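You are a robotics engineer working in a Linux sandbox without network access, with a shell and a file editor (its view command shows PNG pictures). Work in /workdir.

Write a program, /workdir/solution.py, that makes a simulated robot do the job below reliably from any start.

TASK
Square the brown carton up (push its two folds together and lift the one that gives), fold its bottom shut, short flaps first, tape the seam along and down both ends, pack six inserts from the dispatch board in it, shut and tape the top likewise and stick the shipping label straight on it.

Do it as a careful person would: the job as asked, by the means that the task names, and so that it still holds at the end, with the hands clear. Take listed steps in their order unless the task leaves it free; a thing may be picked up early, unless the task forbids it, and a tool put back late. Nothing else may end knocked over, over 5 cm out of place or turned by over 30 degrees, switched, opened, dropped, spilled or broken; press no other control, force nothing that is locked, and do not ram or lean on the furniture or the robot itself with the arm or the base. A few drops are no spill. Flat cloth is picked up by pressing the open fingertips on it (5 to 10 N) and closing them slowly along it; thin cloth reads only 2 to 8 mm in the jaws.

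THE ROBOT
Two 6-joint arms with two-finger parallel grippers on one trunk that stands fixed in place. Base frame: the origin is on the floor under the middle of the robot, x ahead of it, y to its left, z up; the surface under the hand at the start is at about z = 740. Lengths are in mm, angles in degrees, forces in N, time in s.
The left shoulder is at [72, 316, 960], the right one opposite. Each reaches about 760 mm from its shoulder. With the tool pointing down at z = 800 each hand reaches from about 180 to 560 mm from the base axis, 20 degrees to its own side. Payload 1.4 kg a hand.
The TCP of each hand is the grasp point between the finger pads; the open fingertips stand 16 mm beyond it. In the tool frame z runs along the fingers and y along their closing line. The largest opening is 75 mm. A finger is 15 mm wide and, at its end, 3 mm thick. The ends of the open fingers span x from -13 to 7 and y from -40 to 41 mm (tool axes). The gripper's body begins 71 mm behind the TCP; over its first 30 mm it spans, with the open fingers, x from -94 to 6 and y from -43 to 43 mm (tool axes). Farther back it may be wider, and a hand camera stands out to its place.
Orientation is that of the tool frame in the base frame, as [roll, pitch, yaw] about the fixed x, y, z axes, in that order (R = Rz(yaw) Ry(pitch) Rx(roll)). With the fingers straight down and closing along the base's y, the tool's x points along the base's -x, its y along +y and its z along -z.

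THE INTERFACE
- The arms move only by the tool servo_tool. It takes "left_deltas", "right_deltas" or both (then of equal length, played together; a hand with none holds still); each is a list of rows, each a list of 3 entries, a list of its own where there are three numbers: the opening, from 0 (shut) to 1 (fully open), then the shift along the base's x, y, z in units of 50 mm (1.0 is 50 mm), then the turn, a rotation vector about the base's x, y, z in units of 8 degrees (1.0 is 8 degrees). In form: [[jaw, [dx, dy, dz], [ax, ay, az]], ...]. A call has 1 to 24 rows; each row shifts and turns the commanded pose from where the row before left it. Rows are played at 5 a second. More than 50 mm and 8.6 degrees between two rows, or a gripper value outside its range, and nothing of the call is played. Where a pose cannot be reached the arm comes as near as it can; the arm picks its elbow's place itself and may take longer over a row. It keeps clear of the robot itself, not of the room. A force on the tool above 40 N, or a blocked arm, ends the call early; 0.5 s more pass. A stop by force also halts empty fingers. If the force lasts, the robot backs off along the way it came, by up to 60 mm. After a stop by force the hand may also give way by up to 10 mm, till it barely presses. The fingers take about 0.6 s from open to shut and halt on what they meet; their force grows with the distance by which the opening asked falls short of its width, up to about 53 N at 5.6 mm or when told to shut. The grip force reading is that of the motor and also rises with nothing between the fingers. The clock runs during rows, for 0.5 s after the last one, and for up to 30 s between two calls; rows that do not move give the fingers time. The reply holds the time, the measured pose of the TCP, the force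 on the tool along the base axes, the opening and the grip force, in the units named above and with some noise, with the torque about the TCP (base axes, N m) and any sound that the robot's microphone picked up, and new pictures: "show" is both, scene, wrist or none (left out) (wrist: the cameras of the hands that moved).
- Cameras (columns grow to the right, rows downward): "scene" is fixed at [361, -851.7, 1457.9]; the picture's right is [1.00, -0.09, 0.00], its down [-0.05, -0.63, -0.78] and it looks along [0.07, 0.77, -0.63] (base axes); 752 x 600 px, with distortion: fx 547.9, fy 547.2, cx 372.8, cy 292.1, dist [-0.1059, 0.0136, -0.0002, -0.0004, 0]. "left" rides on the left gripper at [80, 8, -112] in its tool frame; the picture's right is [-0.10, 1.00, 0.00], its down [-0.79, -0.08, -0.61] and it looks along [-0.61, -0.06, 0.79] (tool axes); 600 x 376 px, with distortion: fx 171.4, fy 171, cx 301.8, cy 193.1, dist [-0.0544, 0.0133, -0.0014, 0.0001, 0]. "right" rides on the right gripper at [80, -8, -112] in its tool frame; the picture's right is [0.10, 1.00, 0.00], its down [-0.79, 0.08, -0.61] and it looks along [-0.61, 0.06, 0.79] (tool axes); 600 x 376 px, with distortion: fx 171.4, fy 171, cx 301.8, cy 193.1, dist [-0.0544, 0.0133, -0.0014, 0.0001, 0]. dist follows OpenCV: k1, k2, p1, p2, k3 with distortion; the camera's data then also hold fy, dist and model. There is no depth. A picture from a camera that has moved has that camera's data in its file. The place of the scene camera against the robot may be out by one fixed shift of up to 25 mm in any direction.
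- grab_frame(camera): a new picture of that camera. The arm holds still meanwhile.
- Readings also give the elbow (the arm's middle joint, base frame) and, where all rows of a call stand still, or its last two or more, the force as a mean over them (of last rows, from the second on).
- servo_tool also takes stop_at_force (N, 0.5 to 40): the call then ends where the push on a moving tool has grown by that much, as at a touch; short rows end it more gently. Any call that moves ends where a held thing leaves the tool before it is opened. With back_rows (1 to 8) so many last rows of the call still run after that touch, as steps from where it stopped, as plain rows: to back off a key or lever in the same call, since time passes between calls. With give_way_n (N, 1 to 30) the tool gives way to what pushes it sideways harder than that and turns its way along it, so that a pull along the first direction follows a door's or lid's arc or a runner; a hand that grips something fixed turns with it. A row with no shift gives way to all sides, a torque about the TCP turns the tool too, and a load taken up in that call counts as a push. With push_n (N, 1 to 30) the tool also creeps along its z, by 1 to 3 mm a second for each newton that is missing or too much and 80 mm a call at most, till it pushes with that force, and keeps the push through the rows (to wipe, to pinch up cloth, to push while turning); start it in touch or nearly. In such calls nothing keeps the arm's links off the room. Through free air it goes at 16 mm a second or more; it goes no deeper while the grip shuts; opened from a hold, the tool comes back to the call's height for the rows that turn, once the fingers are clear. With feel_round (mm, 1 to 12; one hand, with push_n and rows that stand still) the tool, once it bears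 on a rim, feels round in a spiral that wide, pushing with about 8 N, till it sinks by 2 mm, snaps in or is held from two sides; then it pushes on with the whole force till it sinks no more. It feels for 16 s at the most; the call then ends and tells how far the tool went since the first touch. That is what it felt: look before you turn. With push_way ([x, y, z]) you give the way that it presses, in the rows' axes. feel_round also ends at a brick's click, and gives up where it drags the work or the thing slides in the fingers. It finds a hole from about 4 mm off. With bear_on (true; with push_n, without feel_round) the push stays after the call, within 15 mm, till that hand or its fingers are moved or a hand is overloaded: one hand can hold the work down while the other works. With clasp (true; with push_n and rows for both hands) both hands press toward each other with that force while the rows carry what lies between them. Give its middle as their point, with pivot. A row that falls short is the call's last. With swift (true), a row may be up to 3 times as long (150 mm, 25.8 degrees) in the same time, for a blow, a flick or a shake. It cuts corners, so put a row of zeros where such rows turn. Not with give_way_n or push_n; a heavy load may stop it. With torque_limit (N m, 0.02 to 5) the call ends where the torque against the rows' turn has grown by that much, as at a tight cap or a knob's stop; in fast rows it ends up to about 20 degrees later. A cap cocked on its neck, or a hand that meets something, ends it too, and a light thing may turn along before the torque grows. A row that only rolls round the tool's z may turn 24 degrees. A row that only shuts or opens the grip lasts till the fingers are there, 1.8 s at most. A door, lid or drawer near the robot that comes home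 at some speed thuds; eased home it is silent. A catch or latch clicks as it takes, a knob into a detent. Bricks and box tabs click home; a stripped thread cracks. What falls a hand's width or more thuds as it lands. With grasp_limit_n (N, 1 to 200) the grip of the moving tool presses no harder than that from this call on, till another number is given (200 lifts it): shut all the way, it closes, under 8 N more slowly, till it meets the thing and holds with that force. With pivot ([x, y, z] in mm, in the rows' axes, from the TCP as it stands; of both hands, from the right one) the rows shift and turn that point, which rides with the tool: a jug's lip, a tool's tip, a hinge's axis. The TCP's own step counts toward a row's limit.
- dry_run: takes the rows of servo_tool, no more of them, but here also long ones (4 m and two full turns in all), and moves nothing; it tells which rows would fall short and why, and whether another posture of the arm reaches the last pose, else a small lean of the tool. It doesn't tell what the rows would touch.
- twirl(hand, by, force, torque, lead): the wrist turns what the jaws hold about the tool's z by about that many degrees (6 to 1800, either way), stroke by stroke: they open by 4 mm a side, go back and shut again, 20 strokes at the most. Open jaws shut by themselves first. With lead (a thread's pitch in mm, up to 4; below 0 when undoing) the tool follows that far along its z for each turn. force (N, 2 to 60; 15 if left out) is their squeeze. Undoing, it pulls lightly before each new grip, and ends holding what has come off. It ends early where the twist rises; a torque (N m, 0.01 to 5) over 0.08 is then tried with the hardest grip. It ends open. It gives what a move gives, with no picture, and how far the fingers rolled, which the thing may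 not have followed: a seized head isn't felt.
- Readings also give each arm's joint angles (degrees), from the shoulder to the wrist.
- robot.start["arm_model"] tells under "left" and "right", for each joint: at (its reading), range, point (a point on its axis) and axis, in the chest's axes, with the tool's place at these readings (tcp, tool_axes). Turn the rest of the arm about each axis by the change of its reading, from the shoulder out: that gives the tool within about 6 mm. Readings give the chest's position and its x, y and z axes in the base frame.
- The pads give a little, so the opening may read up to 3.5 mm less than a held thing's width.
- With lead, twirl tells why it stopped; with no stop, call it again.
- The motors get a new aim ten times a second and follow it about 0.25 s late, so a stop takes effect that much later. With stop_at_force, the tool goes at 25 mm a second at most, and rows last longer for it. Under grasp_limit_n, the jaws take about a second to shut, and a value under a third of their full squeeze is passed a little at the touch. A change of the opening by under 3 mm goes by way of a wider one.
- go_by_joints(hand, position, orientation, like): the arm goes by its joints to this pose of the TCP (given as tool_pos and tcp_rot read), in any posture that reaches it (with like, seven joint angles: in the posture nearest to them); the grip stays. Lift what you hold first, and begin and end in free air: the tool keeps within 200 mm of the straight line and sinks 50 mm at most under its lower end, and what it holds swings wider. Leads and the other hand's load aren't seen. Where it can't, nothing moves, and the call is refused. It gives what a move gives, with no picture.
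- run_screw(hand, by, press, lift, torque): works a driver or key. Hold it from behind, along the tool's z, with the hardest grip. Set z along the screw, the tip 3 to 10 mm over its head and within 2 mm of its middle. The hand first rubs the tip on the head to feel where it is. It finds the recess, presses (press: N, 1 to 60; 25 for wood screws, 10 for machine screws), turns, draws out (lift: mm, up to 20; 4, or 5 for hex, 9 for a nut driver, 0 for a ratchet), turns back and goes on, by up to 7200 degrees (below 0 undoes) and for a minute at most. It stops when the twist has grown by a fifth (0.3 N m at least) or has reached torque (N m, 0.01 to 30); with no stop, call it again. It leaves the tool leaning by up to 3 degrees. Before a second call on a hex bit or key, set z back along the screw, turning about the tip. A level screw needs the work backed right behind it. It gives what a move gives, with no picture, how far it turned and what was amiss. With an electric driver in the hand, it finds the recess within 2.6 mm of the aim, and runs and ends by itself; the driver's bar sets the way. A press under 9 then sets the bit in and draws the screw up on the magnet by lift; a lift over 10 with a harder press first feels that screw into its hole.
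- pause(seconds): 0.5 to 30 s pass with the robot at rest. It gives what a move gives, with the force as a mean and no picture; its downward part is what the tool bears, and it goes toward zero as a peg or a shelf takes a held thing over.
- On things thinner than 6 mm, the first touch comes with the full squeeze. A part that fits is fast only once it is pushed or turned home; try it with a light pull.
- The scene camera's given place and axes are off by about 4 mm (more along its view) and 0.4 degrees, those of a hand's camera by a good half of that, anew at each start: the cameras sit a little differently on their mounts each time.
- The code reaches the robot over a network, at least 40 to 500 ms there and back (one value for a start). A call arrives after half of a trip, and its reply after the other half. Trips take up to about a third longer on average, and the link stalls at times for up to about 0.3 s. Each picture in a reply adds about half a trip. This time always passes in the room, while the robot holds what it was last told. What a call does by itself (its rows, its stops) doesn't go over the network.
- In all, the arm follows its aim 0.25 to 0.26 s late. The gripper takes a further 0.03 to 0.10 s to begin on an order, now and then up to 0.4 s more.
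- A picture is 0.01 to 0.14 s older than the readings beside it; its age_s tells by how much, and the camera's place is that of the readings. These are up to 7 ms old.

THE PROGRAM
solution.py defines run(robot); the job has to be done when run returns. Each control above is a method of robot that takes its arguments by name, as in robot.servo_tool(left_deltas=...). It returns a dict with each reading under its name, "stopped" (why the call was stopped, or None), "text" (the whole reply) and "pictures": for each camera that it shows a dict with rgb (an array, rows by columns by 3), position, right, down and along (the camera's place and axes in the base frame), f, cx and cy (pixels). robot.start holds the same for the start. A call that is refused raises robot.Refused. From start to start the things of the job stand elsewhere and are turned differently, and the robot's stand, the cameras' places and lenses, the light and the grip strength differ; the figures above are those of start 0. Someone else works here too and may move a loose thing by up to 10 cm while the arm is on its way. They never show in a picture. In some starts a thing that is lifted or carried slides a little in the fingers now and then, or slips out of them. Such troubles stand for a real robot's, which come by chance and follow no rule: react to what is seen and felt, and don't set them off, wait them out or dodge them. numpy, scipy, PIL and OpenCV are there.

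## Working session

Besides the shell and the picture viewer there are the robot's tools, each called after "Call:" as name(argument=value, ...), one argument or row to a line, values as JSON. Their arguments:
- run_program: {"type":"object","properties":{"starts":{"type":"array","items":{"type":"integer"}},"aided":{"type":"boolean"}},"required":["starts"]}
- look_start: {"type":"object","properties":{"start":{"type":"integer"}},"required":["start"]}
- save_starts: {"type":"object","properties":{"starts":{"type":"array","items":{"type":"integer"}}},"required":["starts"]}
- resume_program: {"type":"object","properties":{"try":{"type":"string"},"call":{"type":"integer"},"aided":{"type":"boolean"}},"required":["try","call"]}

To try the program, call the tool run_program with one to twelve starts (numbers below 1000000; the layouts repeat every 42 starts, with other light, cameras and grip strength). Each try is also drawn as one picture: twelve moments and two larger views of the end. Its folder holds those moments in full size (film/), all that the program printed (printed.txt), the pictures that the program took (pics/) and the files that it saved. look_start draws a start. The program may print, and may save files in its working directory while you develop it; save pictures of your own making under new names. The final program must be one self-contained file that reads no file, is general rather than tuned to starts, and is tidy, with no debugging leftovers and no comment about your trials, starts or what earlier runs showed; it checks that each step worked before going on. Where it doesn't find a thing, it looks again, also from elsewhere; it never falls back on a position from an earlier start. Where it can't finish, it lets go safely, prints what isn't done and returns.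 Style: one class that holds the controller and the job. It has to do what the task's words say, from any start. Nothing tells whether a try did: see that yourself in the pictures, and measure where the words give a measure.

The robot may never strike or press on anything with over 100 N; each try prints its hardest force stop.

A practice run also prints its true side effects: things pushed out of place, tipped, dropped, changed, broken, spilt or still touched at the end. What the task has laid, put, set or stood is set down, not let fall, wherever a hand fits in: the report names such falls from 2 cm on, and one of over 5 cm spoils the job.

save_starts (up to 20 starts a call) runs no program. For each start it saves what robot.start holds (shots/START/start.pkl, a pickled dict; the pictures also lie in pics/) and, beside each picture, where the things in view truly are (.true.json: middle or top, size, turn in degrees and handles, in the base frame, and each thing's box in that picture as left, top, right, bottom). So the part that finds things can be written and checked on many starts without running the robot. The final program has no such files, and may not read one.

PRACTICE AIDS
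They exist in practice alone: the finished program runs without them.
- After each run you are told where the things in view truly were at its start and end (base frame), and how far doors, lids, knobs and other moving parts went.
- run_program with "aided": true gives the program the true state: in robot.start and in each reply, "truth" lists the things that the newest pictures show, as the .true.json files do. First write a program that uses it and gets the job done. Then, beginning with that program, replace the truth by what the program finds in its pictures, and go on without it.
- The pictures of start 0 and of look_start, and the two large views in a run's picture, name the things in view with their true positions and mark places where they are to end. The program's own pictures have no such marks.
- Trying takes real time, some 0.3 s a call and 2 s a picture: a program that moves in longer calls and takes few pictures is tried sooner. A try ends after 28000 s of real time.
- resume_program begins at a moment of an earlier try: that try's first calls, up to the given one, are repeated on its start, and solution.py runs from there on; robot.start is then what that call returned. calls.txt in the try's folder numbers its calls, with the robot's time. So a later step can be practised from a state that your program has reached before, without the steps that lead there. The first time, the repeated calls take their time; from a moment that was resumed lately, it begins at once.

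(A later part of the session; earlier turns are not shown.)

```bash
cd /workdir; cat dev/src/20_arm.py
```

```text
class CartonJob:
    """The controller of both arms, what it knows of the bench, and the job's steps."""

    def __init__(self, robot):
        self.robot = robot
        self.reading = robot.start
        self.random = np.random.default_rng(0)
        self.offset = {h: np.zeros(6) for h in HANDS}  # true less read joint angles
        self.mount = {h: nominal_mount(h) for h in HANDS}
        self.point = {h: TIP for h in HANDS}  # the point of the tool that works
        self.load = {h: None for h in HANDS}  # weight, its place and the balls of a held thing
        self.held = {}  # the frame of a held thing in the tool's
        self.jaw = {h: min(1.0, self.reading[NAME[h] + "_opening"] / 75) for h in HANDS}
        self.things = {"table": [box(pose(), (150, -1000, 600), (1200, 1000, TABLE))],
                       "robot": [box(pose(), (-100, -400, 800), (130, 400, 915))]}
        self.known = {}  # the values of each thing's shape
        self.posture = "lying"
        self.command, self.goal, self.force, self.way, self.trim = {}, {}, {}, {}, {}
        self.start_from_readings()

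    # ---------------------------------------------------------------- driving the arms

    def call(self, name, **arguments):
        reply = getattr(self.robot, name)(**arguments)
        self.reading = {**self.reading, **reply}
        return reply

    def read_pose(self, hand):
        angles = self.reading[NAME[hand] + "_tcp_rot"]
        return pose(Rotation.from_euler("xyz", angles, degrees=True).as_matrix(),
                    self.reading[NAME[hand] + "_tool_pos"])

    def joints(self, hand, read=None):
        """The true joint angles, as well as they are known."""
        read = solve(hand, self.read_pose(hand) if read is None else read)
        return read + self.offset[hand] + FLEX * (read - solve(hand, self.command[hand]))

    def tool(self, hand):
        return forward(hand, self.joints(hand))

    def wanted(self, hand):
        return forward(hand, self.goal[hand])

    def error(self, hand):
        """From the working point to where it should be."""
        return put(self.wanted(hand), self.point[hand]) - put(self.tool(hand), self.point[hand])

    def opening(self, hand):
        return self.reading[NAME[hand] + "_opening"]

    def start_from_readings(self):
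        """The robot holds its measured poses at the start and after a stop."""
        for hand in HANDS:
            self.command[hand] = self.read_pose(hand)
            self.goal[hand] = self.joints(hand)
            self.force[hand], self.way[hand], self.trim[hand] = np.zeros(3), np.zeros(6), np.zeros(6)

    def recover(self):
        """After rows that were not played, makes the measured poses the commanded ones."""
        self.start_from_readings()
        for hand, tool in self.command.items():
            with contextlib.suppress(self.robot.Refused):
                self.call("go_by_joints", hand=NAME[hand], position=tool[:3, 3].tolist(),
                          orientation=Rotation.from_matrix(tool[:3, :3]).as_euler("xyz", degrees=True).tolist())

    def send(self, aims, jaws):
        """Plays rows of motor angles and jaw openings, split as the robot needs them."""
        rows = {h: [] for h in aims}
        for i in range(len(next(iter(aims.values())))):
            ends = {h: forward(h, np.clip(aims[h][i], LOW, HIGH)) for h in aims}
            steps = {h: twist(self.command[h], ends[h]) for h in aims}
            parts = 1 + int(max(max(np.linalg.norm(d) / 49, np.linalg.norm(r) / 8.5)
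                                for d, r in steps.values()))
            for hand, (d, r) in steps.items():
                self.command[hand], self.jaw[hand] = ends[hand], float(jaws[hand][i])
                rows[hand] += parts * [[self.jaw[hand], (d / 50 / parts).tolist(),
                                        (r / 8 / parts).tolist()]]
        for first in range(0, len(rows[hand]), 24):
            self.call("servo_tool", **{NAME[h] + "_deltas": rows[h][first:first + 24] for h in rows})
            if self.reading["stopped"]:
                self.start_from_readings()
                raise RuntimeError(f"the arm was stopped: {self.reading['stopped']}")
            if "approached as far as" in self.reading["text"]:
                self.recover()
                raise RuntimeError("the arm fell short of its way")

    def follow(self, paths, forces=None, jaws=None, rest=True):
        """Follows rows of true joint angles, leading them for friction, weight and force."""
        aims, openings = {}, {}
        for hand, path in paths.items():
            force = (forces or {}).get(hand, np.zeros((len(path), 3)))
            aim = path - self.offset[hand] + self.trim[hand]
            aim += lean_for(hand, path, self.point[hand], force)
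            if self.load[hand]:
                aim += lean_for(hand, path, self.load[hand][1], self.load[hand][0] * Z)
            lead = []
            for joints in path:
                self.way[hand] = np.clip(self.way[hand] + 4 * (joints - self.goal[hand]), -1, 1)
                self.goal[hand] = joints
                lead.append(FRICTION * self.way[hand])
            self.force[hand] = force[-1]
            aims[hand] = aim + lead
            if rest:
                aims[hand] = np.vstack([aims[hand], aims[hand][-1], aim[-1] + 0.5 * lead[-1]])
            jaw = (jaws or {}).get(hand, self.jaw[hand])
            openings[hand] = np.interp(range(len(aims[hand])), (-1, len(path) - 1),
                                       (self.jaw[hand], jaw))
        self.send(aims, openings)

    def move(self, poses, forces=None, jaws=None, step=25, rest=True):
        """Moves the hands together in straight lines through their poses.

        Each hand exerts its force (one, or one for each pose) with its working point.
        """
        poses = {h: np.reshape(p, (-1, 4, 4)) for h, p in poses.items()}
        keys = {h: np.concatenate([[self.wanted(h)], poses[h]]) for h in poses}
        loads = {h: np.vstack([self.force[h], np.broadcast_to(
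            (forces or {}).get(h, 0.0), (len(poses[h]), 3))]) for h in poses}
        paths, pushes = {h: [] for h in poses}, {h: [] for h in poses}
        for i in range(len(next(iter(poses.values())))):
            rows = 1 + int(max(max(
                np.linalg.norm(np.diff(put(keys[h][i:i + 2], self.point[h]), axis=0)) / step,
                np.linalg.norm(twist(*keys[h][i:i + 2])[1]) / min(6.5, step / 3),
                np.linalg.norm(loads[h][i + 1] - loads[h][i]) / 2.5) for h in poses))
            share = np.arange(1, rows + 1) / rows
            for h in poses:
                paths[h].extend(solve(h, blend(*keys[h][i:i + 2], share, self.point[h])))
                pushes[h].extend(loads[h][i] + share[:, None] * (loads[h][i + 1] - loads[h][i]))
        for hand in poses:
            if self.slack(hand, np.array(paths[hand])).min() < -4:
                raise RuntimeError(f"the {NAME[hand]} hand cannot reach its work")
        self.follow({h: np.array(paths[h]) for h in poses},
                    {h: np.array(pushes[h]) for h in poses}, jaws, rest)

    def settle(self, *hands, within=2.5):
        """In free air: works the remaining error of the joints off."""
        for _ in range(3):
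            hands = [h for h in hands if np.linalg.norm(self.error(h)) > within]
            if not hands:
                return
            for hand in hands:
                miss = self.goal[hand] - self.joints(hand)
                short = miss * self.way[hand] > 0
                self.trim[hand] = np.clip(self.trim[hand] + np.where(
                    short | (abs(miss) > FRICTION), 0.8 * miss, 0), -4, 4)
                self.way[hand] = np.where(abs(miss) > 0.2, np.sign(miss), 0)
            self.follow({h: self.goal[h][None] for h in hands})

    def track(self, ways, axes, force, most, free=(1, 1, 1)):
        """Follows rows of poses and learns the force that this takes, along the free ones of these axes."""
        learnt = {h: np.array(force, float) for h in ways}
        for i in range(len(next(iter(ways.values())))):
            self.move({h: ways[h][i] for h in ways},
                      {h: rotate(axes[h][i], learnt[h]) for h in ways}, step=14, rest=False)
            for hand in ways:
                arm, along = (hand, self.goal[hand], self.point[hand]), axes[hand][i, :3, :3].T
                give = lean_for(*arm, along) @ jacobian(*arm) @ along.T + np.eye(3)
                learnt[hand] += 0.7 * np.linalg.solve(give, along @ self.error(hand) * free) * free
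                learnt[hand] *= np.where(free, most / max(most, np.linalg.norm(learnt[hand] * free)), 1)

    def grip(self, hand, jaw):
        """Sets the jaws and waits for them."""
        self.send({hand: np.tile(solve(hand, self.command[hand]), (3, 1))}, {hand: [jaw] * 3})

    # ---------------------------------------------------------------- keeping clear

    def slack(self, hand, joints):
        """Degrees left to the nearest end of a joint's range."""
        read = joints - self.offset[hand]
        return np.minimum(read - LOW, HIGH - read).min(-1)

    def balls(self, hand, joints, jaw=None, fingers=0, laden=True):
        """Centres and radii of the balls that cover an arm, less so many from each finger's end."""
        tool, (shoulder, elbow, end, motor) = chain(hand, joints)
        finger = FINGER[fingers:] + [0, 37.5 * (self.jaw[hand] if jaw is None else jaw), 0, 0]
        held = self.load[hand][2] if self.load[hand] and laden else np.zeros((0, 4))
        local = np.vstack([finger, finger * [1, -1, 1, 1], PALM, held])
        links = [shoulder + t * (elbow - shoulder) for t in (0.4, 0.7, 1)]
        links += [elbow + t * (end - elbow) for t in (0.2, 0.4, 0.6, 0.8, 1)] + [motor]
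        centres = local[:, :3] @ np.swapaxes(tool[..., :3, :3], -1, -2) + tool[..., None, :3, 3]
        return (np.concatenate([centres, np.stack(links, -2)], -2),
                np.r_[local[:, 3], 42, 42, 48, 40, 36, 36, 36, 42, 40])

    def room(self, hand, joints, jaw=None, fingers=0, ignore=()):
        """Distance between an arm and the things on the bench."""
        centres, radii = self.balls(hand, joints, jaw, fingers, laden=not fingers)
        return np.min([(box_distance(centres, part) - radii).min(-1)
                       for name, parts in self.things.items() if name not in ignore
                       for part in parts], 0)

    def apart(self, hand, joints, others):
        """Distance between an arm and the other one."""
        (a, ra), (b, rb) = self.balls(hand, joints), self.balls(-hand, others)
        squares = (dot(a, a)[..., None] + dot(b, b)[..., None, :]
                   - 2 * a @ np.swapaxes(b, -1, -2))
        return (np.sqrt(np.maximum(squares, 0)) - ra[:, None] - rb).min((-1, -2))

    def clearance(self, hand, joints):
        return np.minimum(self.room(hand, joints), self.apart(hand, joints, self.goal[-hand]) - 10)

    def route(self, hand, target, margin):
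        """Corners of a free way in joint space to the target, or None."""
        lever = np.array([8.0, 7, 6, 4.5, 4, 3])
        ends = np.array([self.goal[hand], target])
        tight = self.clearance(hand, ends) - 2

        def free(a, b):
            path = np.linspace(a, b, 3 + int(np.linalg.norm((b - a) * lever) / 18))
            away = np.linalg.norm((path[:, None] - ends) * lever, axis=-1)
            return (self.clearance(hand, path) > np.minimum(margin, (tight + 0.1 * away).min(1))).all()

        if free(*ends):
            return ends
        spread = self.random.uniform(0.1, 1, (600, 1)) * [35, 30, 35, 45, 40, 45]
        nodes = self.random.normal(
            ends[0] + self.random.uniform(-0.3, 1.3, (600, 1)).clip(0, 1) * (ends[1] - ends[0]), spread)
        nodes = nodes[(self.slack(hand, nodes) > 2) & (self.clearance(hand, nodes) > margin + 5)]
        nodes = np.vstack([ends, nodes[:160]])
        cost = np.linalg.norm((nodes[:, None] - nodes) * lever, axis=-1) + 80
        proven = set()
        for _ in range(700):
            before = dijkstra(cost, indices=1, return_predecessors=True)[1]
            way = [0]
            while way[-1] > 1 or len(way) == 1:
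                way.append(before[way[-1]])
            if way[-1] < 0:
                break
            for a, b in itertools.pairwise(way):
                if (a, b) not in proven and not free(nodes[a], nodes[b]):
                    cost[a, b] = cost[b, a] = np.inf
                    break
                proven.add((a, b))
            else:
                return nodes[way]
        return None

    def travel(self, hand, target, jaw=None):
        """Goes to a pose by a way that touches nothing."""
        joints = solve(hand, target)
        if self.slack(hand, joints) < -2:
            raise RuntimeError(f"the {NAME[hand]} hand cannot reach its work")
        for margin in (30, 18, 10):
            corners = self.route(hand, joints, margin)
            if corners is not None:
                break
        else:
            raise RuntimeError(f"the {NAME[hand]} hand finds no free way")
        path, pace = [], 0.65 if self.load[hand] or margin < 20 else 1
        for a, b in itertools.pairwise(corners):
            tools = forward(hand, np.linspace(a, b, 11))
            d, r = (10 * np.linalg.norm(v, axis=1).max() for v in twist(tools[:-1], tools[1:]))
            share = np.linspace(0, 1, 3 + int(max(d / 38, r / 7) / pace))[1:, None]
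            path.extend(a + (b - a) * (share - 0.06 * sin(360 * share)))
        self.trim[hand] *= 0.5
        self.follow({hand: np.array(path)}, jaws=None if jaw is None else {hand: jaw})

    def approach(self, ways, jaws=None):
        """Brings hands to the first poses of their ways. A hand that would be in the way is parked."""
        for turn_number, (hand, way) in enumerate(ways.items()):
            joints = solve(hand, way[:1] if -hand in ways else way)
            if not turn_number and self.apart(hand, joints, self.goal[-hand]).min() < 35:
                self.park(-hand)
            self.travel(hand, way[0], None if self.load[hand] else (jaws or {}).get(hand, 0))
        self.settle(*ways)

    def rating(self, hand, ways, jaw=None, fingers=0, ignore=()):
        """Rates ways (rows of poses) by reach and room: 1 is ample, 0 is none."""
        joints = solve(hand, ways)
        reach = self.slack(hand, joints).min(-1) / 15
        rating = np.minimum(reach, 1) + 0.02 * np.minimum(reach, 3)
        good = reach > -0.2
        room = self.room(hand, joints[good], jaw, fingers, ignore).min(-1) / 20
        rating[good] += np.minimum(room - np.minimum(reach[good], 1), 0)
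        return rating

    def touching(self, hand, ways, jaw, row):
        """Rates ways on which the fingertips move the carton, which they meet in this row."""
        return np.minimum(self.rating(hand, ways, jaw, ignore=("carton",)),
                          self.rating(hand, ways[:, row:row + 1], jaw, fingers=4) + 0.5)

    @staticmethod
    def best(rating, *choices):
        """The best rating among the combinations of the choices, and its combination. First choices are liked."""
        options = np.array(list(itertools.product(*choices)), float)
        ratings = np.concatenate([rating(*part.T[..., None])
                                  for part in np.array_split(options, 1 + len(options) // 200)])
        best = np.argmax(ratings - 0.15 * (abs(options - options[0]) / (np.ptp(options, axis=0) + 1e-9)).sum(1))
        return ratings[best], options[best]

    def choose(self, what, rating, *choices):
        rating, option = self.best(rating, *choices)
        print("   choose", what, option, round(rating, 2))  # DEBUG
        if rating < -0.15:
            raise RuntimeError(f"there is no reach or room to {what}")
        return option
```

```bash
cd /workdir; cat dev/src/30_cam.py dev/src/40_fit.py
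```

```text
    # ---------------------------------------------------------------- cameras

    def picture(self, hand):
        """A picture, with what is needed to place its camera."""
        view = dict(self.call("grab_frame", camera=NAME[hand])["pictures"][NAME[hand]])
        camera = pose(place=view["position"]) @ aligned(view["along"], view["right"])
        joints = self.joints(hand, camera @ inverse(nominal_mount(hand)))
        view.update(hand=hand, joints=joints - self.offset[hand],
                    pose=forward(hand, joints) @ self.mount[hand])
        own = np.column_stack(self.balls(hand, joints, self.opening(hand) / 75, laden=False))
        other = np.column_stack(self.balls(-hand, self.joints(-hand), self.opening(-hand) / 75))
        slide = np.array([(-4, y, -66, 15) for y in np.linspace(-1, 1, 7) * (22 + 0.45 * self.opening(hand))])
        slide[:, :3] = put(forward(hand, joints), slide[:, :3])
        own = np.vstack([slide, own[np.linalg.norm(own[:, :3] - view["pose"][:3, 3], axis=1) > 72]])
        view["clear"] = self.unhidden(view, np.vstack([own + [0, 0, 0, 2], other + [0, 0, 0, 5]]))
        return view

    @staticmethod
    def pixels(view, points):
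        """Where points show in a picture; far outside it for those behind or beside the camera."""
        world = inverse(view["pose"]).astype(np.float32)
        x, y, depth = world[:3, :3] @ points.reshape(-1, 3).T.astype(np.float32) + world[:3, 3:]
        depth = np.maximum(depth, 1e-3)
        x, y = (x / depth).clip(-5, 5), (y / depth).clip(-5, 5)
        k1, k2, p1, p2, k3, fx, fy, cx, cy = map(float, [*view["dist"], *(view[k] for k in ("f", "fy", "cx", "cy"))])
        r2 = np.minimum(x * x + y * y, 6)
        gain = 1 + r2 * (k1 + r2 * (k2 + r2 * k3)) + 2 * (p1 * y + p2 * x)
        return np.stack([fx * (x * gain + p2 * r2) + cx, fy * (y * gain + p1 * r2) + cy],
                        -1).reshape(points.shape[:-1] + (2,))

    @staticmethod
    def sample(image, pixels):
        flat = pixels.reshape(-1, pixels.shape[-2], 2).astype(np.float32)
        out = cv2.remap(image, flat, None, cv2.INTER_LINEAR)
        return out.reshape(pixels.shape[:-1] + image.shape[2:])

    def unhidden(self, view, balls):
        """Mask of the picture that these balls leave free."""
        mask = np.ones(view["rgb"].shape[:2], np.uint8)
        ring = stack(cos(np.arange(0, 360, 30)), sin(np.arange(0, 360, 30)), 0)
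        for centre, radius in zip(balls[:, :3], balls[:, 3]):
            sight = centre - view["pose"][:3, 3]
            rim = centre + 1.1 * radius * rotate(aligned(sight, (0.3, 0.5, 0.8)), ring)
            rim = rim[unit(rim - view["pose"][:3, 3]) @ view["pose"][:3, 2] > 0.2]
            if len(rim) > 2:
                cv2.fillConvexPoly(mask, cv2.convexHull(self.pixels(view, rim).astype(np.int32)), 0)
        return mask

    @staticmethod
    def grid(height, pitch):
        """Points of a level map of the bench, ahead at the top and the left at the left."""
        return stack(np.arange(860, 140, -pitch)[:, None], np.arange(760, -760, -pitch), height)

    def from_above(self, view, points):
        """The picture laid onto a map's points, and how well it shows each."""
        pixels = self.pixels(view, points)
        sight = points - view["pose"][:3, 3]
        steep = -unit(sight)[..., 2]
        worth = self.sample(view["clear"], pixels) * (steep > 0.4) * steep ** 3
        return self.sample(view["rgb"], pixels), worth * 300 / max(sight[0, 0, 2] * -1, 200)

    def viewpoints(self, hand, target, distances, slopes, bearings=(0, 360), count=1500):
        """Joint angles with a free arm and the target in the camera's open view."""
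        slope, bearing, roll, distance, off = self.random.uniform(
            *np.transpose([slopes, bearings, (0, 360), distances, (8, 22)]), (count, 5)).T
        back = stack(cos(slope) * cos(bearing), cos(slope) * sin(bearing), sin(slope))
        tools = aligned(-back, stack(cos(roll), sin(roll), 0)) @ turn(Y, off)
        joints = solve(hand, placed(tools, self.mount[hand][:3, 3], target + distance[:, None] * back))
        joints = joints[self.slack(hand, joints) > 6]
        return joints[self.clearance(hand, joints) > 30]

    def park(self, hand):
        self.travel(hand, forward(hand, np.array([-35.0, -15, 115, 45, 90, 0])))

    # ---------------------------------------------------------------- calibration

    def tour(self):
        """Pictures of the bench from many postures of both arms."""
        self.things["unknown"] = [box(pose(), (180, -900, TABLE), (900, 900, 835)),
                                  box(pose(), (630, -900, TABLE), (900, 900, 1150))]
        views = []
        for hand in sorted(HANDS, key=lambda h: h * self.tool(h)[1, 3]):
            self.park(hand)
        for hand in HANDS:
            chosen = [self.goal[hand]]
            for side, lowest in 3 * [(370, 55), (0, 65), (330, 45), (-230, 38)]:
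                options = self.viewpoints(hand, np.array([460, side * hand, 760]), (250, 420),
                                          (lowest, 90), count=3000)
                options = options[self.slack(hand, options) > 10]
                novelty = np.linalg.norm((options[:, None] - chosen) * [1.3, 1, 1, 1.3, 1.2, 0.7], axis=-1)
                chosen.append(options[novelty.min(1).argmax()])
            for joints in sorted(chosen[1:], key=lambda q: q[5] + 0.4 * q[0]):
                self.travel(hand, forward(hand, joints), jaw=0)
                views.append(self.picture(hand))
            self.park(hand)
        return views

    def features(self, view):
        """Marks in a picture: their places on the map, looks, rays and whether they are print."""
        points = self.grid(775, 1.6)
        image, worth = self.from_above(view, points)
        grey = cv2.cvtColor(image, cv2.COLOR_RGB2GRAY)
        sift = cv2.SIFT_create(contrastThreshold=0.02, edgeThreshold=6)
        found = sift.detect(grey, cv2.erode((worth > 0).astype(np.uint8), np.ones((11, 11))))
        marks = {(k.pt, k.size): cv2.KeyPoint(*k.pt, k.size, 0, octave=k.octave)
                 for k in found if k.size < 16}
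        if len(marks) < 3:
            return None
        marks, looks = sift.compute(grey, list(marks.values()))
        at = np.array([k.pt for k in marks])
        places = points[0, 0] - 1.6 * stack(at[:, 1], at[:, 0], 0)
        pale = cv2.dilate(image.min(-1), np.ones((9, 9)))
        return (places, np.sqrt(looks / looks.sum(1, keepdims=True)),
                unit(put(inverse(view["pose"]), places)), self.sample(pale, at) > 0.7 * pale.max())

    def matches(self, views):
        """Marks seen in two pictures: the pictures' numbers, both rays, and whether they are print."""
        marks, out = [self.features(view) for view in views], []
        for (i, a), (j, b) in itertools.combinations(enumerate(marks), 2):
            if a and b:
                unlike = 1 - a[1] @ b[1].T
                unlike[np.linalg.norm(a[0][:, None] - b[0], axis=-1) > 90] = 2
                mate, (first, second) = unlike.argmin(1), np.partition(unlike, 1).T[:2]
                k = np.flatnonzero((unlike.argmin(0)[mate] == np.arange(len(mate)))
                                   & (first < 0.7 * second) & (first < 0.1))
                k = self.random.permutation(k)[:60]
                out.append((np.full(len(k), i), np.full(len(k), j), a[2][k], b[2][mate[k]], a[3][k]))
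        return [np.concatenate(part) for part in zip(*out)]

    def calibrate(self, views):
        """Finds the joints' zero errors and the cameras' mounts that make the pictures agree.

        Each picture may also turn a little by itself, for the play in the joints.
        """
        first, second, rays_a, rays_b, printed = self.matches(views)
        doubt = np.r_[np.tile([1.5, 0.5, 0.5, 3, 3, 3, 1.2, 1.2, 1.2, 0.2, 0.2, 0.2], 2),
                      np.full(3 * len(views), 0.2)]
        hands = np.array([view["hand"] for view in views])
        joints = np.array([view["joints"] for view in views])

        def unpack(values):
            values = values * doubt
            arms = {h: (v[:6], nominal_mount(h) @ shift(*v[6:9]) @ turn(v[9:]))
                    for h, v in zip(HANDS, values[:24].reshape(2, 12))}
            cameras = turn(values[24:].reshape(-1, 3))
            for hand, (offset, mount) in arms.items():
                own = hands == hand
                cameras[own] = forward(hand, joints[own] + offset) @ mount @ cameras[own]
            return arms, cameras

        def misses(values):
            """By how many pixels two rays miss, the height where they meet, and pixels per mm of it."""
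            cameras = unpack(values)[1]
            a, b = rotate(cameras[first], rays_a), rotate(cameras[second], rays_b)
            base, normal = cameras[second, :3, 3] - cameras[first, :3, 3], np.cross(a, b)
            spans = np.hypot(*(np.linalg.norm(np.cross(base, ray), axis=1) for ray in (a, b)))
            reach = dot(np.cross(base, b), normal) / dot(normal, normal)
            return (171 * dot(base, normal) / spans, cameras[first, 2, 3] + reach * a[:, 2],
                    0.2 * np.linalg.norm(normal, axis=1))

        values = np.zeros(len(doubt))
        for scale in (14, 10, 7, 5, 3.5, 2.5, 2, 1.5, 1.2, 1, 0.8, 0.7, 0.7):
            across, height, gain = misses(values)
            known = np.where(height > (INSERT_TOP + LABEL_TOP) / 2, LABEL_TOP, INSERT_TOP)
            flat = printed & (abs(height - known) < 5 * scale + 4) & (scale < 3)
            trials = [misses(values + 1e-3 * e) for e in np.eye(len(values))]
            miss = np.r_[across, (height - known) * gain]
            slopes = np.array([np.r_[t[0] - across, (t[1] - height) * gain] for t in trials]) / 1e-3
            weight = np.r_[abs(height - 820) < 110 + 10 * scale, flat] / (1 + (miss / scale) ** 2) ** 2
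            weight /= 3 * min(scale, 2) ** 2
            values -= np.linalg.solve(slopes * weight @ slopes.T + np.eye(len(values)),
                                      slopes @ (weight * miss) + values)
        pairs = (hands[first] + hands[second])[abs(across) < 1]
        if min((pairs == kind).sum() for kind in (-2, 0, 2)) < 40:
            raise RuntimeError("the pictures do not agree")
        arms, cameras = unpack(values)
        for hand, (offset, mount) in arms.items():
            self.goal[hand] = self.goal[hand] + offset - self.offset[hand]
            self.offset[hand], self.mount[hand] = offset, mount
        for view, camera in zip(views, cameras):
            view["pose"] = camera

    # ---------------------------------------------------------------- finding things

    def edges(self, view, blur):
        """The picture's edges as vectors of twice their direction, spread over so many pixels; and its mask."""
        if "edges" not in view:
            image = np.log(cv2.GaussianBlur(view["rgb"].astype(np.float32), (0, 0), 0.8) + 15)
            image = np.dstack([image.mean(-1), 1.5 * (image[..., 0] - image[..., 2])])
            slope = (cv2.Scharr(image, -1, 1, 0) + 1j * cv2.Scharr(image, -1, 0, 1)) / 32
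            doubled = (slope ** 2).sum(-1)
            power, across = abs(doubled), np.angle(doubled) / 2
            at, step = stack(*np.indices(power.shape)[::-1]), stack(np.cos(across), np.sin(across))
            ridge = power >= np.maximum(self.sample(power, at + step), self.sample(power, at - step))
            doubled *= -1.0 * ridge * view["clear"] / (power + 0.025 ** 2)
            view["edges"] = stack(doubled.real, doubled.imag).astype(np.float32)
        spread = cv2.GaussianBlur(view["edges"], (0, 0), blur) * (2.5 * blur)
        spread /= np.maximum(1, np.hypot(spread[..., :1], spread[..., 1:]))
        return np.dstack([spread, view["clear"]])

    def rate(self, shape, rows, views, maps, hiding, most=None):
        """For rows of values, the share of a shape's edges that the pictures show there.

        What the shape hides of itself is judged from the first row.
        """
        parts = shape(rows)
        first = [(frame[0], half) for frame, half in parts]
        wires = [outline(half) for _, half in parts]
        points = np.vstack([put(frame, wire[0]) for (frame, _), wire in zip(first, wires)])
        owner = np.repeat(range(len(parts)), [wire.shape[1] for wire in wires])
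        wires = np.concatenate(wires, 1).astype(np.float32)
        frames = np.stack([frame[:, :3] for frame, _ in parts], 1).astype(np.float32)
        scores, total = np.zeros(len(rows)), np.full(len(rows), 10.0)
        for view, edges in zip(views, maps):
            seen = np.flatnonzero(~hidden(points, view["pose"][:3, 3], [*first, *hiding]))
            seen = np.sort(self.random.permutation(seen)[:most])
            for chunk in np.array_split(np.arange(len(rows)), 1 + len(rows) // 500) if len(seen) else ():
                start, end = self.pixels(view, np.concatenate(
                    [wires[:, None, seen[owner[seen] == i]] @ np.swapaxes(frames[chunk, i, :, :3], 1, 2)
                     + frames[chunk, None, i, :, 3] for i in np.unique(owner[seen])], 2))
                (x, y), (a, b, clear) = np.moveaxis(end - start, -1, 0), np.moveaxis(self.sample(edges, start), -1, 0)
                scores[chunk] += ((a * (x * x - y * y) + b * 2 * x * y) / (x * x + y * y + 0.02)).clip(0).sum(1)
                total[chunk] += (0.2 + 0.8 * clear).sum(1)
        return scores / total

    def fit(self, shape, views, guess, spread, hiding=()):
        """The values, within their spread from the guess, that lay a shape best onto the edges; and how well.

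        Rival candidates are improved by random steps, in ever sharper pictures, while the worst drop out.
        """
        guess, spread = np.array(guess, float), np.array(spread, float)
        corners = np.stack([put(frame, sign * half) for sign in (1, -1) for frame, half
                            in shape(guess + np.eye(len(guess) + 1, len(guess), -1))], 1)
        grain = np.minimum(1.5 / np.linalg.norm(corners[1:] - corners[0], axis=-1).max(1).clip(0.01), spread) + 1e-9
        count = int(np.clip(2 * np.prod(np.maximum(spread / (4 * grain), 1)), 300, 30000))
        rows = np.vstack([guess, guess + spread * self.random.uniform(-1, 1, (count, len(guess)))])
        rivals = min(32, 4 + count // 300)
        for blur in (6, 4, 2.6, 1.7, 1.2):
            maps = [self.edges(view, blur) for view in views]
            for _ in range(3):
                scores = self.rate(shape, rows, views, maps, hiding, 70 if rivals > 8 else 200)
                rows = rows[np.argsort(0.006 * (((rows - guess) / (spread + 1e-9)) ** 2).sum(1) - scores)]
                elite = []
                while len(elite) < rivals and len(rows):
                    near = (abs(rows - rows[0]) < 2 * blur * grain).all(1)
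                    elite.append(np.resize(rows[near], (6, len(guess))))
                    rows = rows[~near]
                parents = np.repeat(np.vstack(elite), max(6, 36 // len(elite)), 0)
                noise = self.random.normal(0, 0.5 * blur * grain, parents.shape)
                noise *= self.random.random(noise.shape) < 3 / np.count_nonzero(spread)
                rows = np.vstack([*elite, parents + noise]).clip(guess - spread, guess + spread)
            rivals = rivals // 2 + 1 if blur > 2 else 1
        best = elite[0].mean(0)
        return best, self.rate(shape, best[None], views, maps, hiding)[0]

    def showing(self, views, place, radius, count):
        """The pictures that show the surroundings of a place best."""
        ring = stack(place[0] + radius * cos(np.arange(0, 360, 30)), place[1] + radius * sin(np.arange(0, 360, 30)), 770)

        def worth(view):
            sight = view["pose"][:3, 3] - ring
            return np.mean(self.sample(view["clear"], self.pixels(view, ring)) * sight[:, 2] / dot(sight, sight))

        return sorted(views, key=worth)[-count:]

    def shape(self, name):
        return SHAPES.get(name, lambda values: carton_parts(values, self.posture))

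    def note(self, name, values):
        """Takes these values as the thing's state."""
        self.known[name] = np.array(values, float)
        self.things[name] = self.shape(name)(self.known[name])
        if name == "label":
            self.things["feeder"] = [box(level(values), (-64, -40, TABLE), (64, 90, LABEL_TOP))]

    def survey(self, views):
        """Finds everything on the bench."""
        def find(name, guess, spread):
            guess, spread = np.array(guess, float), np.array(spread, float)
            rough = self.fit(self.shape(name), self.showing(views, guess, 1.2 * spread[:2].max(), 10), guess, spread)[0]
            spread[:3] = np.minimum(spread[:3], (10, 10, 3))
            values, found = self.fit(self.shape(name), self.showing(views, rough, 80, 8), rough, spread)
            print("   found", name, values[:4], round(found, 2))  # DEBUG
            if found < 0.3:
                raise RuntimeError(f"the {name} is not to be seen")
            self.note(name, values)
            return values

        find("table edge", (280, 0, 0), (140, 0, 10))
        find("leaflet", (720, 0, 0), (150, 200, 12))
        find("carton", np.r_[450, -50, 90, 2.2, np.zeros(8)], np.r_[170, 170, 90, np.zeros(9)])
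        board = find("taping board", (450, -420, -90), (170, 170, 25))
        find("gun", board + [0, 60, 90], (110, 110, 30))
        find("label", board + [45, -60, 0], (110, 110, 20))
        board = find("dispatch board", (450, 350, 0), (170, 200, 90))
        for name, place in zip(INSERTS, itertools.product((-41, 41), (-102, 0, 102), (0,))):
            find(name, np.r_[put(level(board), place)[:2], board[2]], (30, 40, 25))
        del self.things["unknown"]

    def face(self, hand, target, distance, anew=False):
        """Brings a hand's camera to a view of the target from its own side: the nearest, or any."""
        for slopes, bearings, spread in (((38, 62), (25, 85), 30), ((30, 90), (10, 120), 70)):
            options = self.viewpoints(hand, target, distance + np.array([-spread, spread]), slopes,
                                      sorted(180 - hand * np.array(bearings)), 2500)
            if len(options):
                away = np.linalg.norm(options - self.goal[hand], axis=1) * (not anew)
                self.travel(hand, forward(hand, options[away.argmin()]), jaw=0)
                return self.picture(hand)
        raise RuntimeError(f"the {NAME[hand]} hand finds no place to look from")

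    def look(self, name, spread, hands=HANDS, views=()):
        """Finds a thing near where it is expected, else all round there and from other places."""
        guess, spread, views = self.known[name], np.array(spread, float), list(views)
        target = balance(self.things[name])
        hiding = [part for other, parts in self.things.items() if other not in (name, "table") for part in parts]
        for attempt in range(3):
            if attempt or not views:
                views += [self.face(hand, target, 350 if name == "carton" else 260, attempt) for hand in hands]
            values, found = self.fit(self.shape(name), views, guess, spread, hiding)
            print("   look", name, values, round(found, 2))  # DEBUG
            if found < SURE:
                wide = np.r_[120, 120, 35, np.minimum(spread[3:], 1)]
                rough = self.fit(self.shape(name), views, guess, wide, hiding)[0]
                values, found = max((values, found), self.fit(self.shape(name), views, rough, spread, hiding),
                                    key=lambda fit: fit[1])
                print("   look wide", name, values, round(found, 2))  # DEBUG
            if found > SURE * (0.9 - 0.1 * attempt):
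                self.note(name, values)
                return values
        raise RuntimeError(f"the {name} is not to be seen")
```

```bash
cd /workdir; cat dev/src/50_square.py dev/src/55_fold.py
```

```text
    # ---------------------------------------------------------------- squaring up

    def look_at_carton(self, skew=5, flaps=(3, 3, 3, 3), place=30):
        return self.look("carton", np.r_[place, place, place / 3, skew, flaps, np.zeros(4)])

    def expect(self, place=None, skew=None, flaps=None):
        """Notes what a step should have made of the carton."""
        values = self.known["carton"].copy()
        for where, new in ((slice(0, 3), place), (3, skew), (slice(4, 8), flaps)):
            if new is not None:
                values[where] = new
        self.note("carton", values)

    def gap(self, places, length, width):
        """Distance from the other things of a rectangle on the table, for rows of x, y and yaw."""
        rim = outline(np.array([length / 2, width / 2, 1]))[0]
        rim = rim[rim[:, 2] > 0][::2] * [1, 1, 0]
        points = put(level(places)[..., None, :, :], np.vstack([rim + 745 * Z, rim + 780 * Z]))
        return np.min([box_distance(points, part).min(-1) for name, parts in self.things.items()
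                       if name not in ("table", "table edge", "robot", "carton") for part in parts], 0)

    def on_table(self, places):
        """How far places lie beyond the table's near edge."""
        return put(inverse(level(self.known["table edge"])), np.asarray(places) * [1, 1, 0])[..., 0]

    def shove(self):
        """Slides the flat carton with two fingertips to where its folds are easy to get at."""
        start = self.known["carton"][:3]
        places = start + self.random.uniform(-1, 1, (900, 3)) ** 3 * [110, 90, 25]
        places[:450, 2] += 90 - start[2]
        places[0] = start
        gaps = self.gap(places, 414, 274)
        worth = (np.minimum(gaps / 22, 1) - abs(places[:, 2] - 90) / 50 - abs(places[:, 1] + 40) / 700
                 - np.maximum(abs(places[:, 0] - 420) - 30, 0) / 200
                 - np.maximum(125 - self.on_table(places), 0) / 40)
        for i in np.argsort(-worth):
            if worth[i] < worth[0] + 0.25:
                return False
            path = np.linspace(start, places[i], 7)
            if self.gap(path, 414, 274).min() > min(gaps[0] - 1, 8):
                break
        print("   shove", start, path[-1], gaps[0], gaps[i])  # DEBUG
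        ways = {}
        for hand in HANDS:
            def way(along, lean, pitch):
                return placed(sideways(hand, lean, pitch), HEEL, put(level(path), stack(hand * along, 0, 752)))
            ways[hand] = way(*self.choose("slide the carton", lambda *o: self.rating(
                hand, way(*o), 0, ignore=("table", "carton")), (115, 80), (25, 40, 10), (85, 70, 55, 40)))
        self.approach({h: shift(z=50) @ ways[h] for h in HANDS})
        self.move({h: ways[h][0] for h in HANDS}, step=12)
        self.track({h: ways[h][np.r_[0:7, 6, 6]] for h in HANDS}, dict.fromkeys(HANDS, level(np.zeros((9, 3)))),
                   -4 * Z, 7, free=(1, 1, 0))
        self.move({h: [ways[h][-1], shift(z=50) @ ways[h][-1]] for h in HANDS})
        self.expect(path[-1])
        return True

    def floor_frame(self):
        """The frame on the floor under the middle of the wall that the lying carton rests on."""
        return level(self.known["carton"]) @ shift(85 * cos(self.known["carton"][3]))

    @staticmethod
    def fingers_at(hand, floor, along, across, height, lean, pitch, jaw=0):
        """Fingers that lean out along the lying carton, the outer one's end at this place."""
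        tool = floor @ turn(X, pitch) @ aligned(stack(-hand * sin(lean), 0, -cos(lean)), Y)
        return placed(tool, TIP + stack(0, 37.5 * hand * jaw, 0),
                      put(floor, stack(along, across, height + 10 * abs(sin(pitch)))))

    def lift_fold(self, attempt):
        """Pushes the folds together, lifts the right one until the walls are past square, and lets it back."""
        floor, rest = self.floor_frame(), self.known["carton"][3]
        inward, slide, pitches = floor[:3, 0], 105 * (rest < 20), (0, -10, -20, -30, -40, 10)
        skews = np.maximum(rest, [0, 0, 0, 8 + 3 * (attempt % 2), 16, 28, 40, 52, 65, 78, 90, 103, 116])
        push = np.interp(skews, (12, 16, 28, 52, 78), (21 + min(attempt, 3), 14, 7, 5, 3.5))[:, None] * inward
        rise = np.interp(skews, (52, 90), (0.6, -3))[:, None] * Z

        def stop(out, across, lean, pitch):
            along = 123 + out * np.array([1, 1, 0, 0, 0, 0]) - slide * np.array([0, 0, 0, 1, 1, 1]) + [0, 0, 0, 0, 0, 40]
            return self.fingers_at(LEFT, floor, along, across, TABLE + np.array([70, 0, 0, 2, 2, 40]),
                                   np.where(np.arange(6) < 4, lean, 55), pitch)

        def lift(out, across, lean, pitch):
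            step = np.arange(len(skews))
            return self.fingers_at(RIGHT, floor, -123 - 170 * cos(skews) - out * (step < 2), across,
                                   TABLE - np.interp(skews, (28, 90), (6, 14)) + 170 * sin(skews) + 70 * (step == 0),
                                   lean + (15 - lean) * np.interp(skews, (16, 52), (0, 1)), pitch)

        clear = {"jaw": 0, "ignore": ("table", "carton")}
        left = stop(*self.choose("stop the fold", lambda *o: self.rating(LEFT, stop(*o), **clear),
                                 (16, 9), (0, 15, -15, 30, -30), (38, 28, 18), pitches))
        right = lift(*self.choose("lift the fold", lambda *o: self.rating(RIGHT, lift(*o), **clear),
                                  (16, 9), (0, 15, -15, 30, -30), (-15, -8, 0), pitches))

        def press(held, steps):
            self.move({LEFT: np.tile(left[held], (len(steps), 1, 1)), RIGHT: right[steps]},
                      {LEFT: -2.5 * Z - push[steps], RIGHT: (push + rise)[steps]}, step=8)

        def span():
            return np.linalg.norm(put(self.tool(LEFT), TIP) - put(self.tool(RIGHT), TIP))

        self.approach({LEFT: left, RIGHT: right})
        self.move({LEFT: left[1], RIGHT: right[1]}, step=12)
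        self.move({LEFT: left[1:3], RIGHT: right[1:3]}, {h: [-2 * Z, -2 * Z - 3 * h * inward] for h in HANDS}, step=4)
        flat = span()
        self.move({LEFT: left[2], RIGHT: right[3]}, {LEFT: -2 * Z - 4 * inward, RIGHT: rise[3] + 4 * inward}, step=8)
        press(2, [3])
        press(2, [4, 5, 6])
        print("   span", round(flat), round(span()))  # DEBUG
        if rest < 12 and not 11 < flat - span() < 48:
            self.move({LEFT: left[[2, 2, 1, 0]], RIGHT: right[[4, 2, 1, 0]]},
                      {h: np.outer((3, 2, 0, 0), -h * inward) for h in HANDS}, step=12)
            return
        press(2, [7, 8, 9, 10])
        right = pose(place=-slide * inward) @ right
        self.move({LEFT: left[3], RIGHT: right[10]}, {LEFT: -Z - 4 * inward, RIGHT: 2.5 * inward - Z}, step=10)
        press(4, [10, 11, 12])
        self.move({RIGHT: [*right[10:6:-1], pose(place=30 * (Z - inward)) @ right[7]],
                   LEFT: left[[4, 4, 4, 4, 5]]}, {h: np.outer((2, 1, 0, 0, 0), -h * inward) for h in HANDS}, step=14)
        self.expect(np.r_[put(floor, (85 * cos(125) - slide, 0, 0))[:2], self.known["carton"][2]], 55)

    def overbend(self):
        """Takes the upper right edge between the open fingers and leans the carton far over to the left.

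        The left hand stops the lower edge until the pressure from above keeps it from sliding.
        """
        floor, rest = self.floor_frame(), self.known["carton"][3]
        inward, pitches = floor[:3, 0], (0, -10, -20, -30, -40, 10)
        skews = np.r_[rest, rest, np.linspace(rest, 110, 5), 124, 138, 124, 110, 96, 96]
        out, up = np.array([[28, 28] + 10 * [0] + [25], [55, 5] + 9 * [0] + [5, 55]])
        push = (np.outer([0, 0, 1.5, 3, 3, 3, 1.5, 1, 1, 0.5, 0, 0, 0], inward)
                - np.outer([0, 0, 0, 1, 2, 4, 8, 8, 9, 6, 3, 0, 0], Z))

        def stop(lean, across, pitch):
            return self.fingers_at(LEFT, floor, 123 + np.array([25, 20, 0, 30, 75]), across,
                                   TABLE + np.array([50, 1, 1, 25, 90]), lean - np.array([0, 0, 0, 0, 15]), pitch)

        def astride(across, pitch):
            along = -123 - out - 170 * cos(skews) - 25 * np.tan(np.radians(np.maximum(skews, 60) - 90))
            return self.fingers_at(RIGHT, floor, along, across, TABLE - 21 + up + 170 * sin(skews), 30, pitch, 0.66)

        left = stop(*self.choose("stop the edge", lambda *o: self.rating(LEFT, stop(*o), 0, ignore=("table", "carton")),
                                 (55, 48, 40), (0, 15, -15, 30, -30), pitches))
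        right = astride(*self.choose("bend the carton", lambda *o: self.rating(RIGHT, astride(*o), 0.66, ignore=("carton",)),
                                     (0, 15, -15, 30), pitches))
        self.approach({LEFT: left, RIGHT: right}, {RIGHT: 0.66})
        self.move({LEFT: left[1:3], RIGHT: right[1:3]}, {LEFT: -2 * Z, RIGHT: push[1:3]}, step=10)
        self.move({LEFT: left[[2] * 4], RIGHT: right[3:7]}, {LEFT: -2 * Z - 3 * inward, RIGHT: push[3:7]}, step=8)
        self.move({LEFT: left[2:]}, step=20)
        self.move({RIGHT: right[7:9]}, {RIGHT: push[7:9]}, step=8)
        self.call("pause", seconds=4)
        self.move({RIGHT: right[9:]}, {RIGHT: push[9:]}, step=14)
        self.expect(np.r_[floor[:2, 3], self.known["carton"][2]], 88)

    def square_up(self):
        self.look_at_carton(skew=0, flaps=np.zeros(4))
        for _ in range(2):
            if self.shove():
                self.look_at_carton(skew=0, flaps=np.zeros(4))
        for attempt in range(8):
            skew = self.known["carton"][3]
            if skew > 84:
                return
            if skew < 40:
                self.lift_fold(attempt)
            else:
                self.overbend()
            self.look_at_carton(skew=35, place=45)
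        raise RuntimeError("the carton does not stay square")

    # ---------------------------------------------------------------- moving the carton, folding its flaps

    def free_place(self, x, y, yaw):
        """The place nearest to this one where the standing carton is on the table and clear of the other things."""
        shifts = self.random.uniform(-1, 1, (600, 3)) ** 3 * [130, 130, 0]
        places = shifts + [x, y, yaw]
        lack = (np.maximum(25 - self.gap(places, 250, 180), 0)
                + np.maximum(97 + 20 * abs(cos(yaw)) - self.on_table(places), 0))
        return places[np.argmin(np.linalg.norm(shifts, axis=1) + 5 * lack)]

    def tumble(self, posture, place, flaps):
        """Clasps the carton on the near side of its balance point, so that it swings over as it is lifted."""
        square, half = (90, 122) if self.posture == "lying" else (180, 87)
        before, after = self.known["carton"], np.r_[place, 90, flaps]
        start = pose(place=balance(self.things["carton"])) @ turn(Z, before[2] - square) @ shift(-32, 0, -2)
        end = pose(place=balance(carton_parts(after, posture))) @ turn(Z, after[2] - square)
        corners = put(inverse(start), np.vstack([put(frame, sizes * list(itertools.product((-1, 1), repeat=3)))
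                                                 for frame, sizes in self.things["carton"]]))
        share = np.array([0, 0, 0, 0, 0.2, 0.4, 0.6, 0.8, 1, 1, 1, 1])
        clear = np.array([0, 0, 0, 35, 35, 35, 35, 35, 35, 15, -8, 0])
        out = half + np.r_[30, np.zeros(10), 35]
        path = blend(start, end, share) @ shift(-0.6 * share * np.maximum(clear, 0))
        path[:, 2, 3] = TABLE + clear - rotate(turn(Y, 90 * share)[:, None], corners)[..., 2].min(1)
        ways = {}
        for hand in HANDS:
            def way(lean, pitch, sweep, roll):
                return placed(path @ sideways(hand, lean, pitch + sweep * share) @ turn(Z, hand * roll),
                              TIP + np.multiply.outer(cos(roll), HEEL - TIP), put(path, np.outer(hand * out, Y)))

            ways[hand] = way(*self.choose("turn the carton over", lambda *o: self.touching(hand, way(*o), 0, 1),
                                          (55, 62, 45, 35), (42, 30, 54, 18), (60, 45), (0, 30, -30, -60, 60, -90)))
        self.approach(ways)
        squeeze = np.array([0] + 9 * [4.5] + [0])[:, None] * path[1:, :3, 1]
        for rows, step in ((slice(0, 2), 6), (slice(2, 10), 12), (slice(10, 11), 10)):
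            self.move({h: ways[h][1:][rows] for h in HANDS},
                      {h: (0.7 * Z * (clear[1:, None] > 0) - h * squeeze)[rows] for h in HANDS}, step=step)
        self.posture = posture
        self.note("carton", after)

    def at_flap(self, hand, flap, angles, reach, lean, pitch, point=HEEL, off=0):
        """Poses of the shut fingers on a flap's outer face, so far from its crease; and the flap's axes."""
        values = self.known["carton"] + np.multiply.outer(angles - self.known["carton"][4 + flap], np.eye(12)[4 + flap])
        frame = carton_parts(values, self.posture)[4 + flap][0]
        tool = turn(Z, self.known["carton"][2] - (90 if flap % 2 else 180)) @ sideways(hand, lean, pitch)
        return placed(tool, point, put(frame, stack(0, 2 + off, reach - FLAP / 2))), frame

    def fold_short_flaps(self, furthest):
        """Presses both short flaps in at once, far enough for them to stay down."""
        flap = {LEFT: 1, RIGHT: 3}

        def way(hand, pitch, off=0):
            angles = np.r_[np.linspace(min(self.known["carton"][4 + flap[hand]], 80), furthest, 11), furthest]
            lean = np.interp(angles, (0, 40, 90, 120, 140, 160), (50, 42, 38, 33, 24, 11))
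            return self.at_flap(hand, flap[hand], angles, 66, lean, pitch,
                                HEEL + np.outer(np.interp(angles, (60, 120), (0, 1)), TOE - HEEL), off)

        pitch = {h: self.choose("fold a short flap", lambda p: self.rating(h, way(h, p)[0], 0, ignore=("carton",)),
                                (88, 78, 68, 58, 98))[0] for h in HANDS}
        self.approach({h: way(h, pitch[h], 30)[0] for h in HANDS})
        self.move({h: way(h, pitch[h])[0][0] for h in HANDS}, step=12, rest=False)
        self.track(*({h: way(h, pitch[h])[i] for h in HANDS} for i in (0, 1)), -2 * Y, 9)
        self.move({h: way(h, pitch[h])[0][[9, 8, 7, 6, 4, 2]] for h in HANDS}, step=15)
        self.expect(flaps=self.known["carton"][4:8] * [1, 0, 1, 0] + [0, 85, 0, 85])

    def drag(self, place):
        """Pinches a standing flap and slides the carton round by it."""
        places = level(np.linspace(self.known["carton"][:3], place, 7))
        path = pose(place=np.outer([55, 0, 3, 3, 3, 3, 3, 3, 55], Z)) @ places[np.r_[0, 0:7, 6]] @ inverse(places[0])

        def way(flap, along, tilt, about):
            flaps = np.array([frame for frame, _ in self.things["carton"][4:8]])
            return path @ flaps[flap.astype(int)] @ shift(along, 0, FLAP / 2 - 20) @ turn(Y, 180 + tilt) @ turn(Z, about)

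        found = {h: self.best(lambda *o: self.touching(h, way(*o), 0.7, 1),
                              (0, 2), (0, 35, -35, 70, -70), (0, 20, -20, 38, -38, 50, -50), (0, 180)) for h in HANDS}
        hand = max(HANDS, key=lambda h: found[h][0])
        print("   choose drag", hand, found[hand][1], round(found[hand][0], 2))  # DEBUG
        poses = way(*found[hand][1])
        self.approach({hand: poses}, {hand: 0.7})
        self.move({hand: poses[1]}, step=15)
        self.grip(hand, 0)
        self.track({hand: poses[np.r_[2:8, 7]]}, {hand: places}, 0 * Z, 5, free=(1, 1, 0))
        self.move({hand: poses[7]})
        self.grip(hand, 0.7)
        self.move({hand: poses[8]})
        self.expect(place)

    def crease_long_flaps(self):
        """Folds each long flap down once, the other hand steadying the carton, so that they lean inward."""
        flap = {LEFT: 2, RIGHT: 0}

        def way(hand, pitch, lean, off=0):
            angles = np.linspace(min(self.known["carton"][4 + flap[hand]], 60), 97, 8)
            return self.at_flap(hand, flap[hand], angles, 62, lean - angles / 13, pitch, off=off)

        def wall(hand, pitch, lean, off=0):
            return self.at_flap(hand, flap[hand], np.zeros(8), -18, lean, pitch, off=off)

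        grip = {h: self.choose("fold a long flap", lambda *o: np.minimum(*(
            self.rating(h, poses(h, *o)[0], 0, ignore=("carton",)) for poses in (way, wall))),
            (58, 45, 70, 32, 82), (55, 45, 35)) for h in HANDS}
        for hand in HANDS:
            self.approach({hand: way(hand, *grip[hand], 25)[0], -hand: wall(-hand, *grip[-hand], 25)[0]})
            ways = {hand: way(hand, *grip[hand]), -hand: wall(-hand, *grip[-hand])}
            self.move({h: ways[h][0][0] for h in HANDS}, step=10, rest=False)
            self.track(*({h: ways[h][i] for h in HANDS} for i in (0, 1)), -1.5 * Y, 9)
            self.move({hand: way(hand, *grip[hand], 18)[0][[6, 4, 2]], -hand: wall(-hand, *grip[-hand], 25)[0][:3]}, step=18)
            self.expect(flaps=np.where(np.arange(4) == flap[hand], 45, self.known["carton"][4:8]))
```

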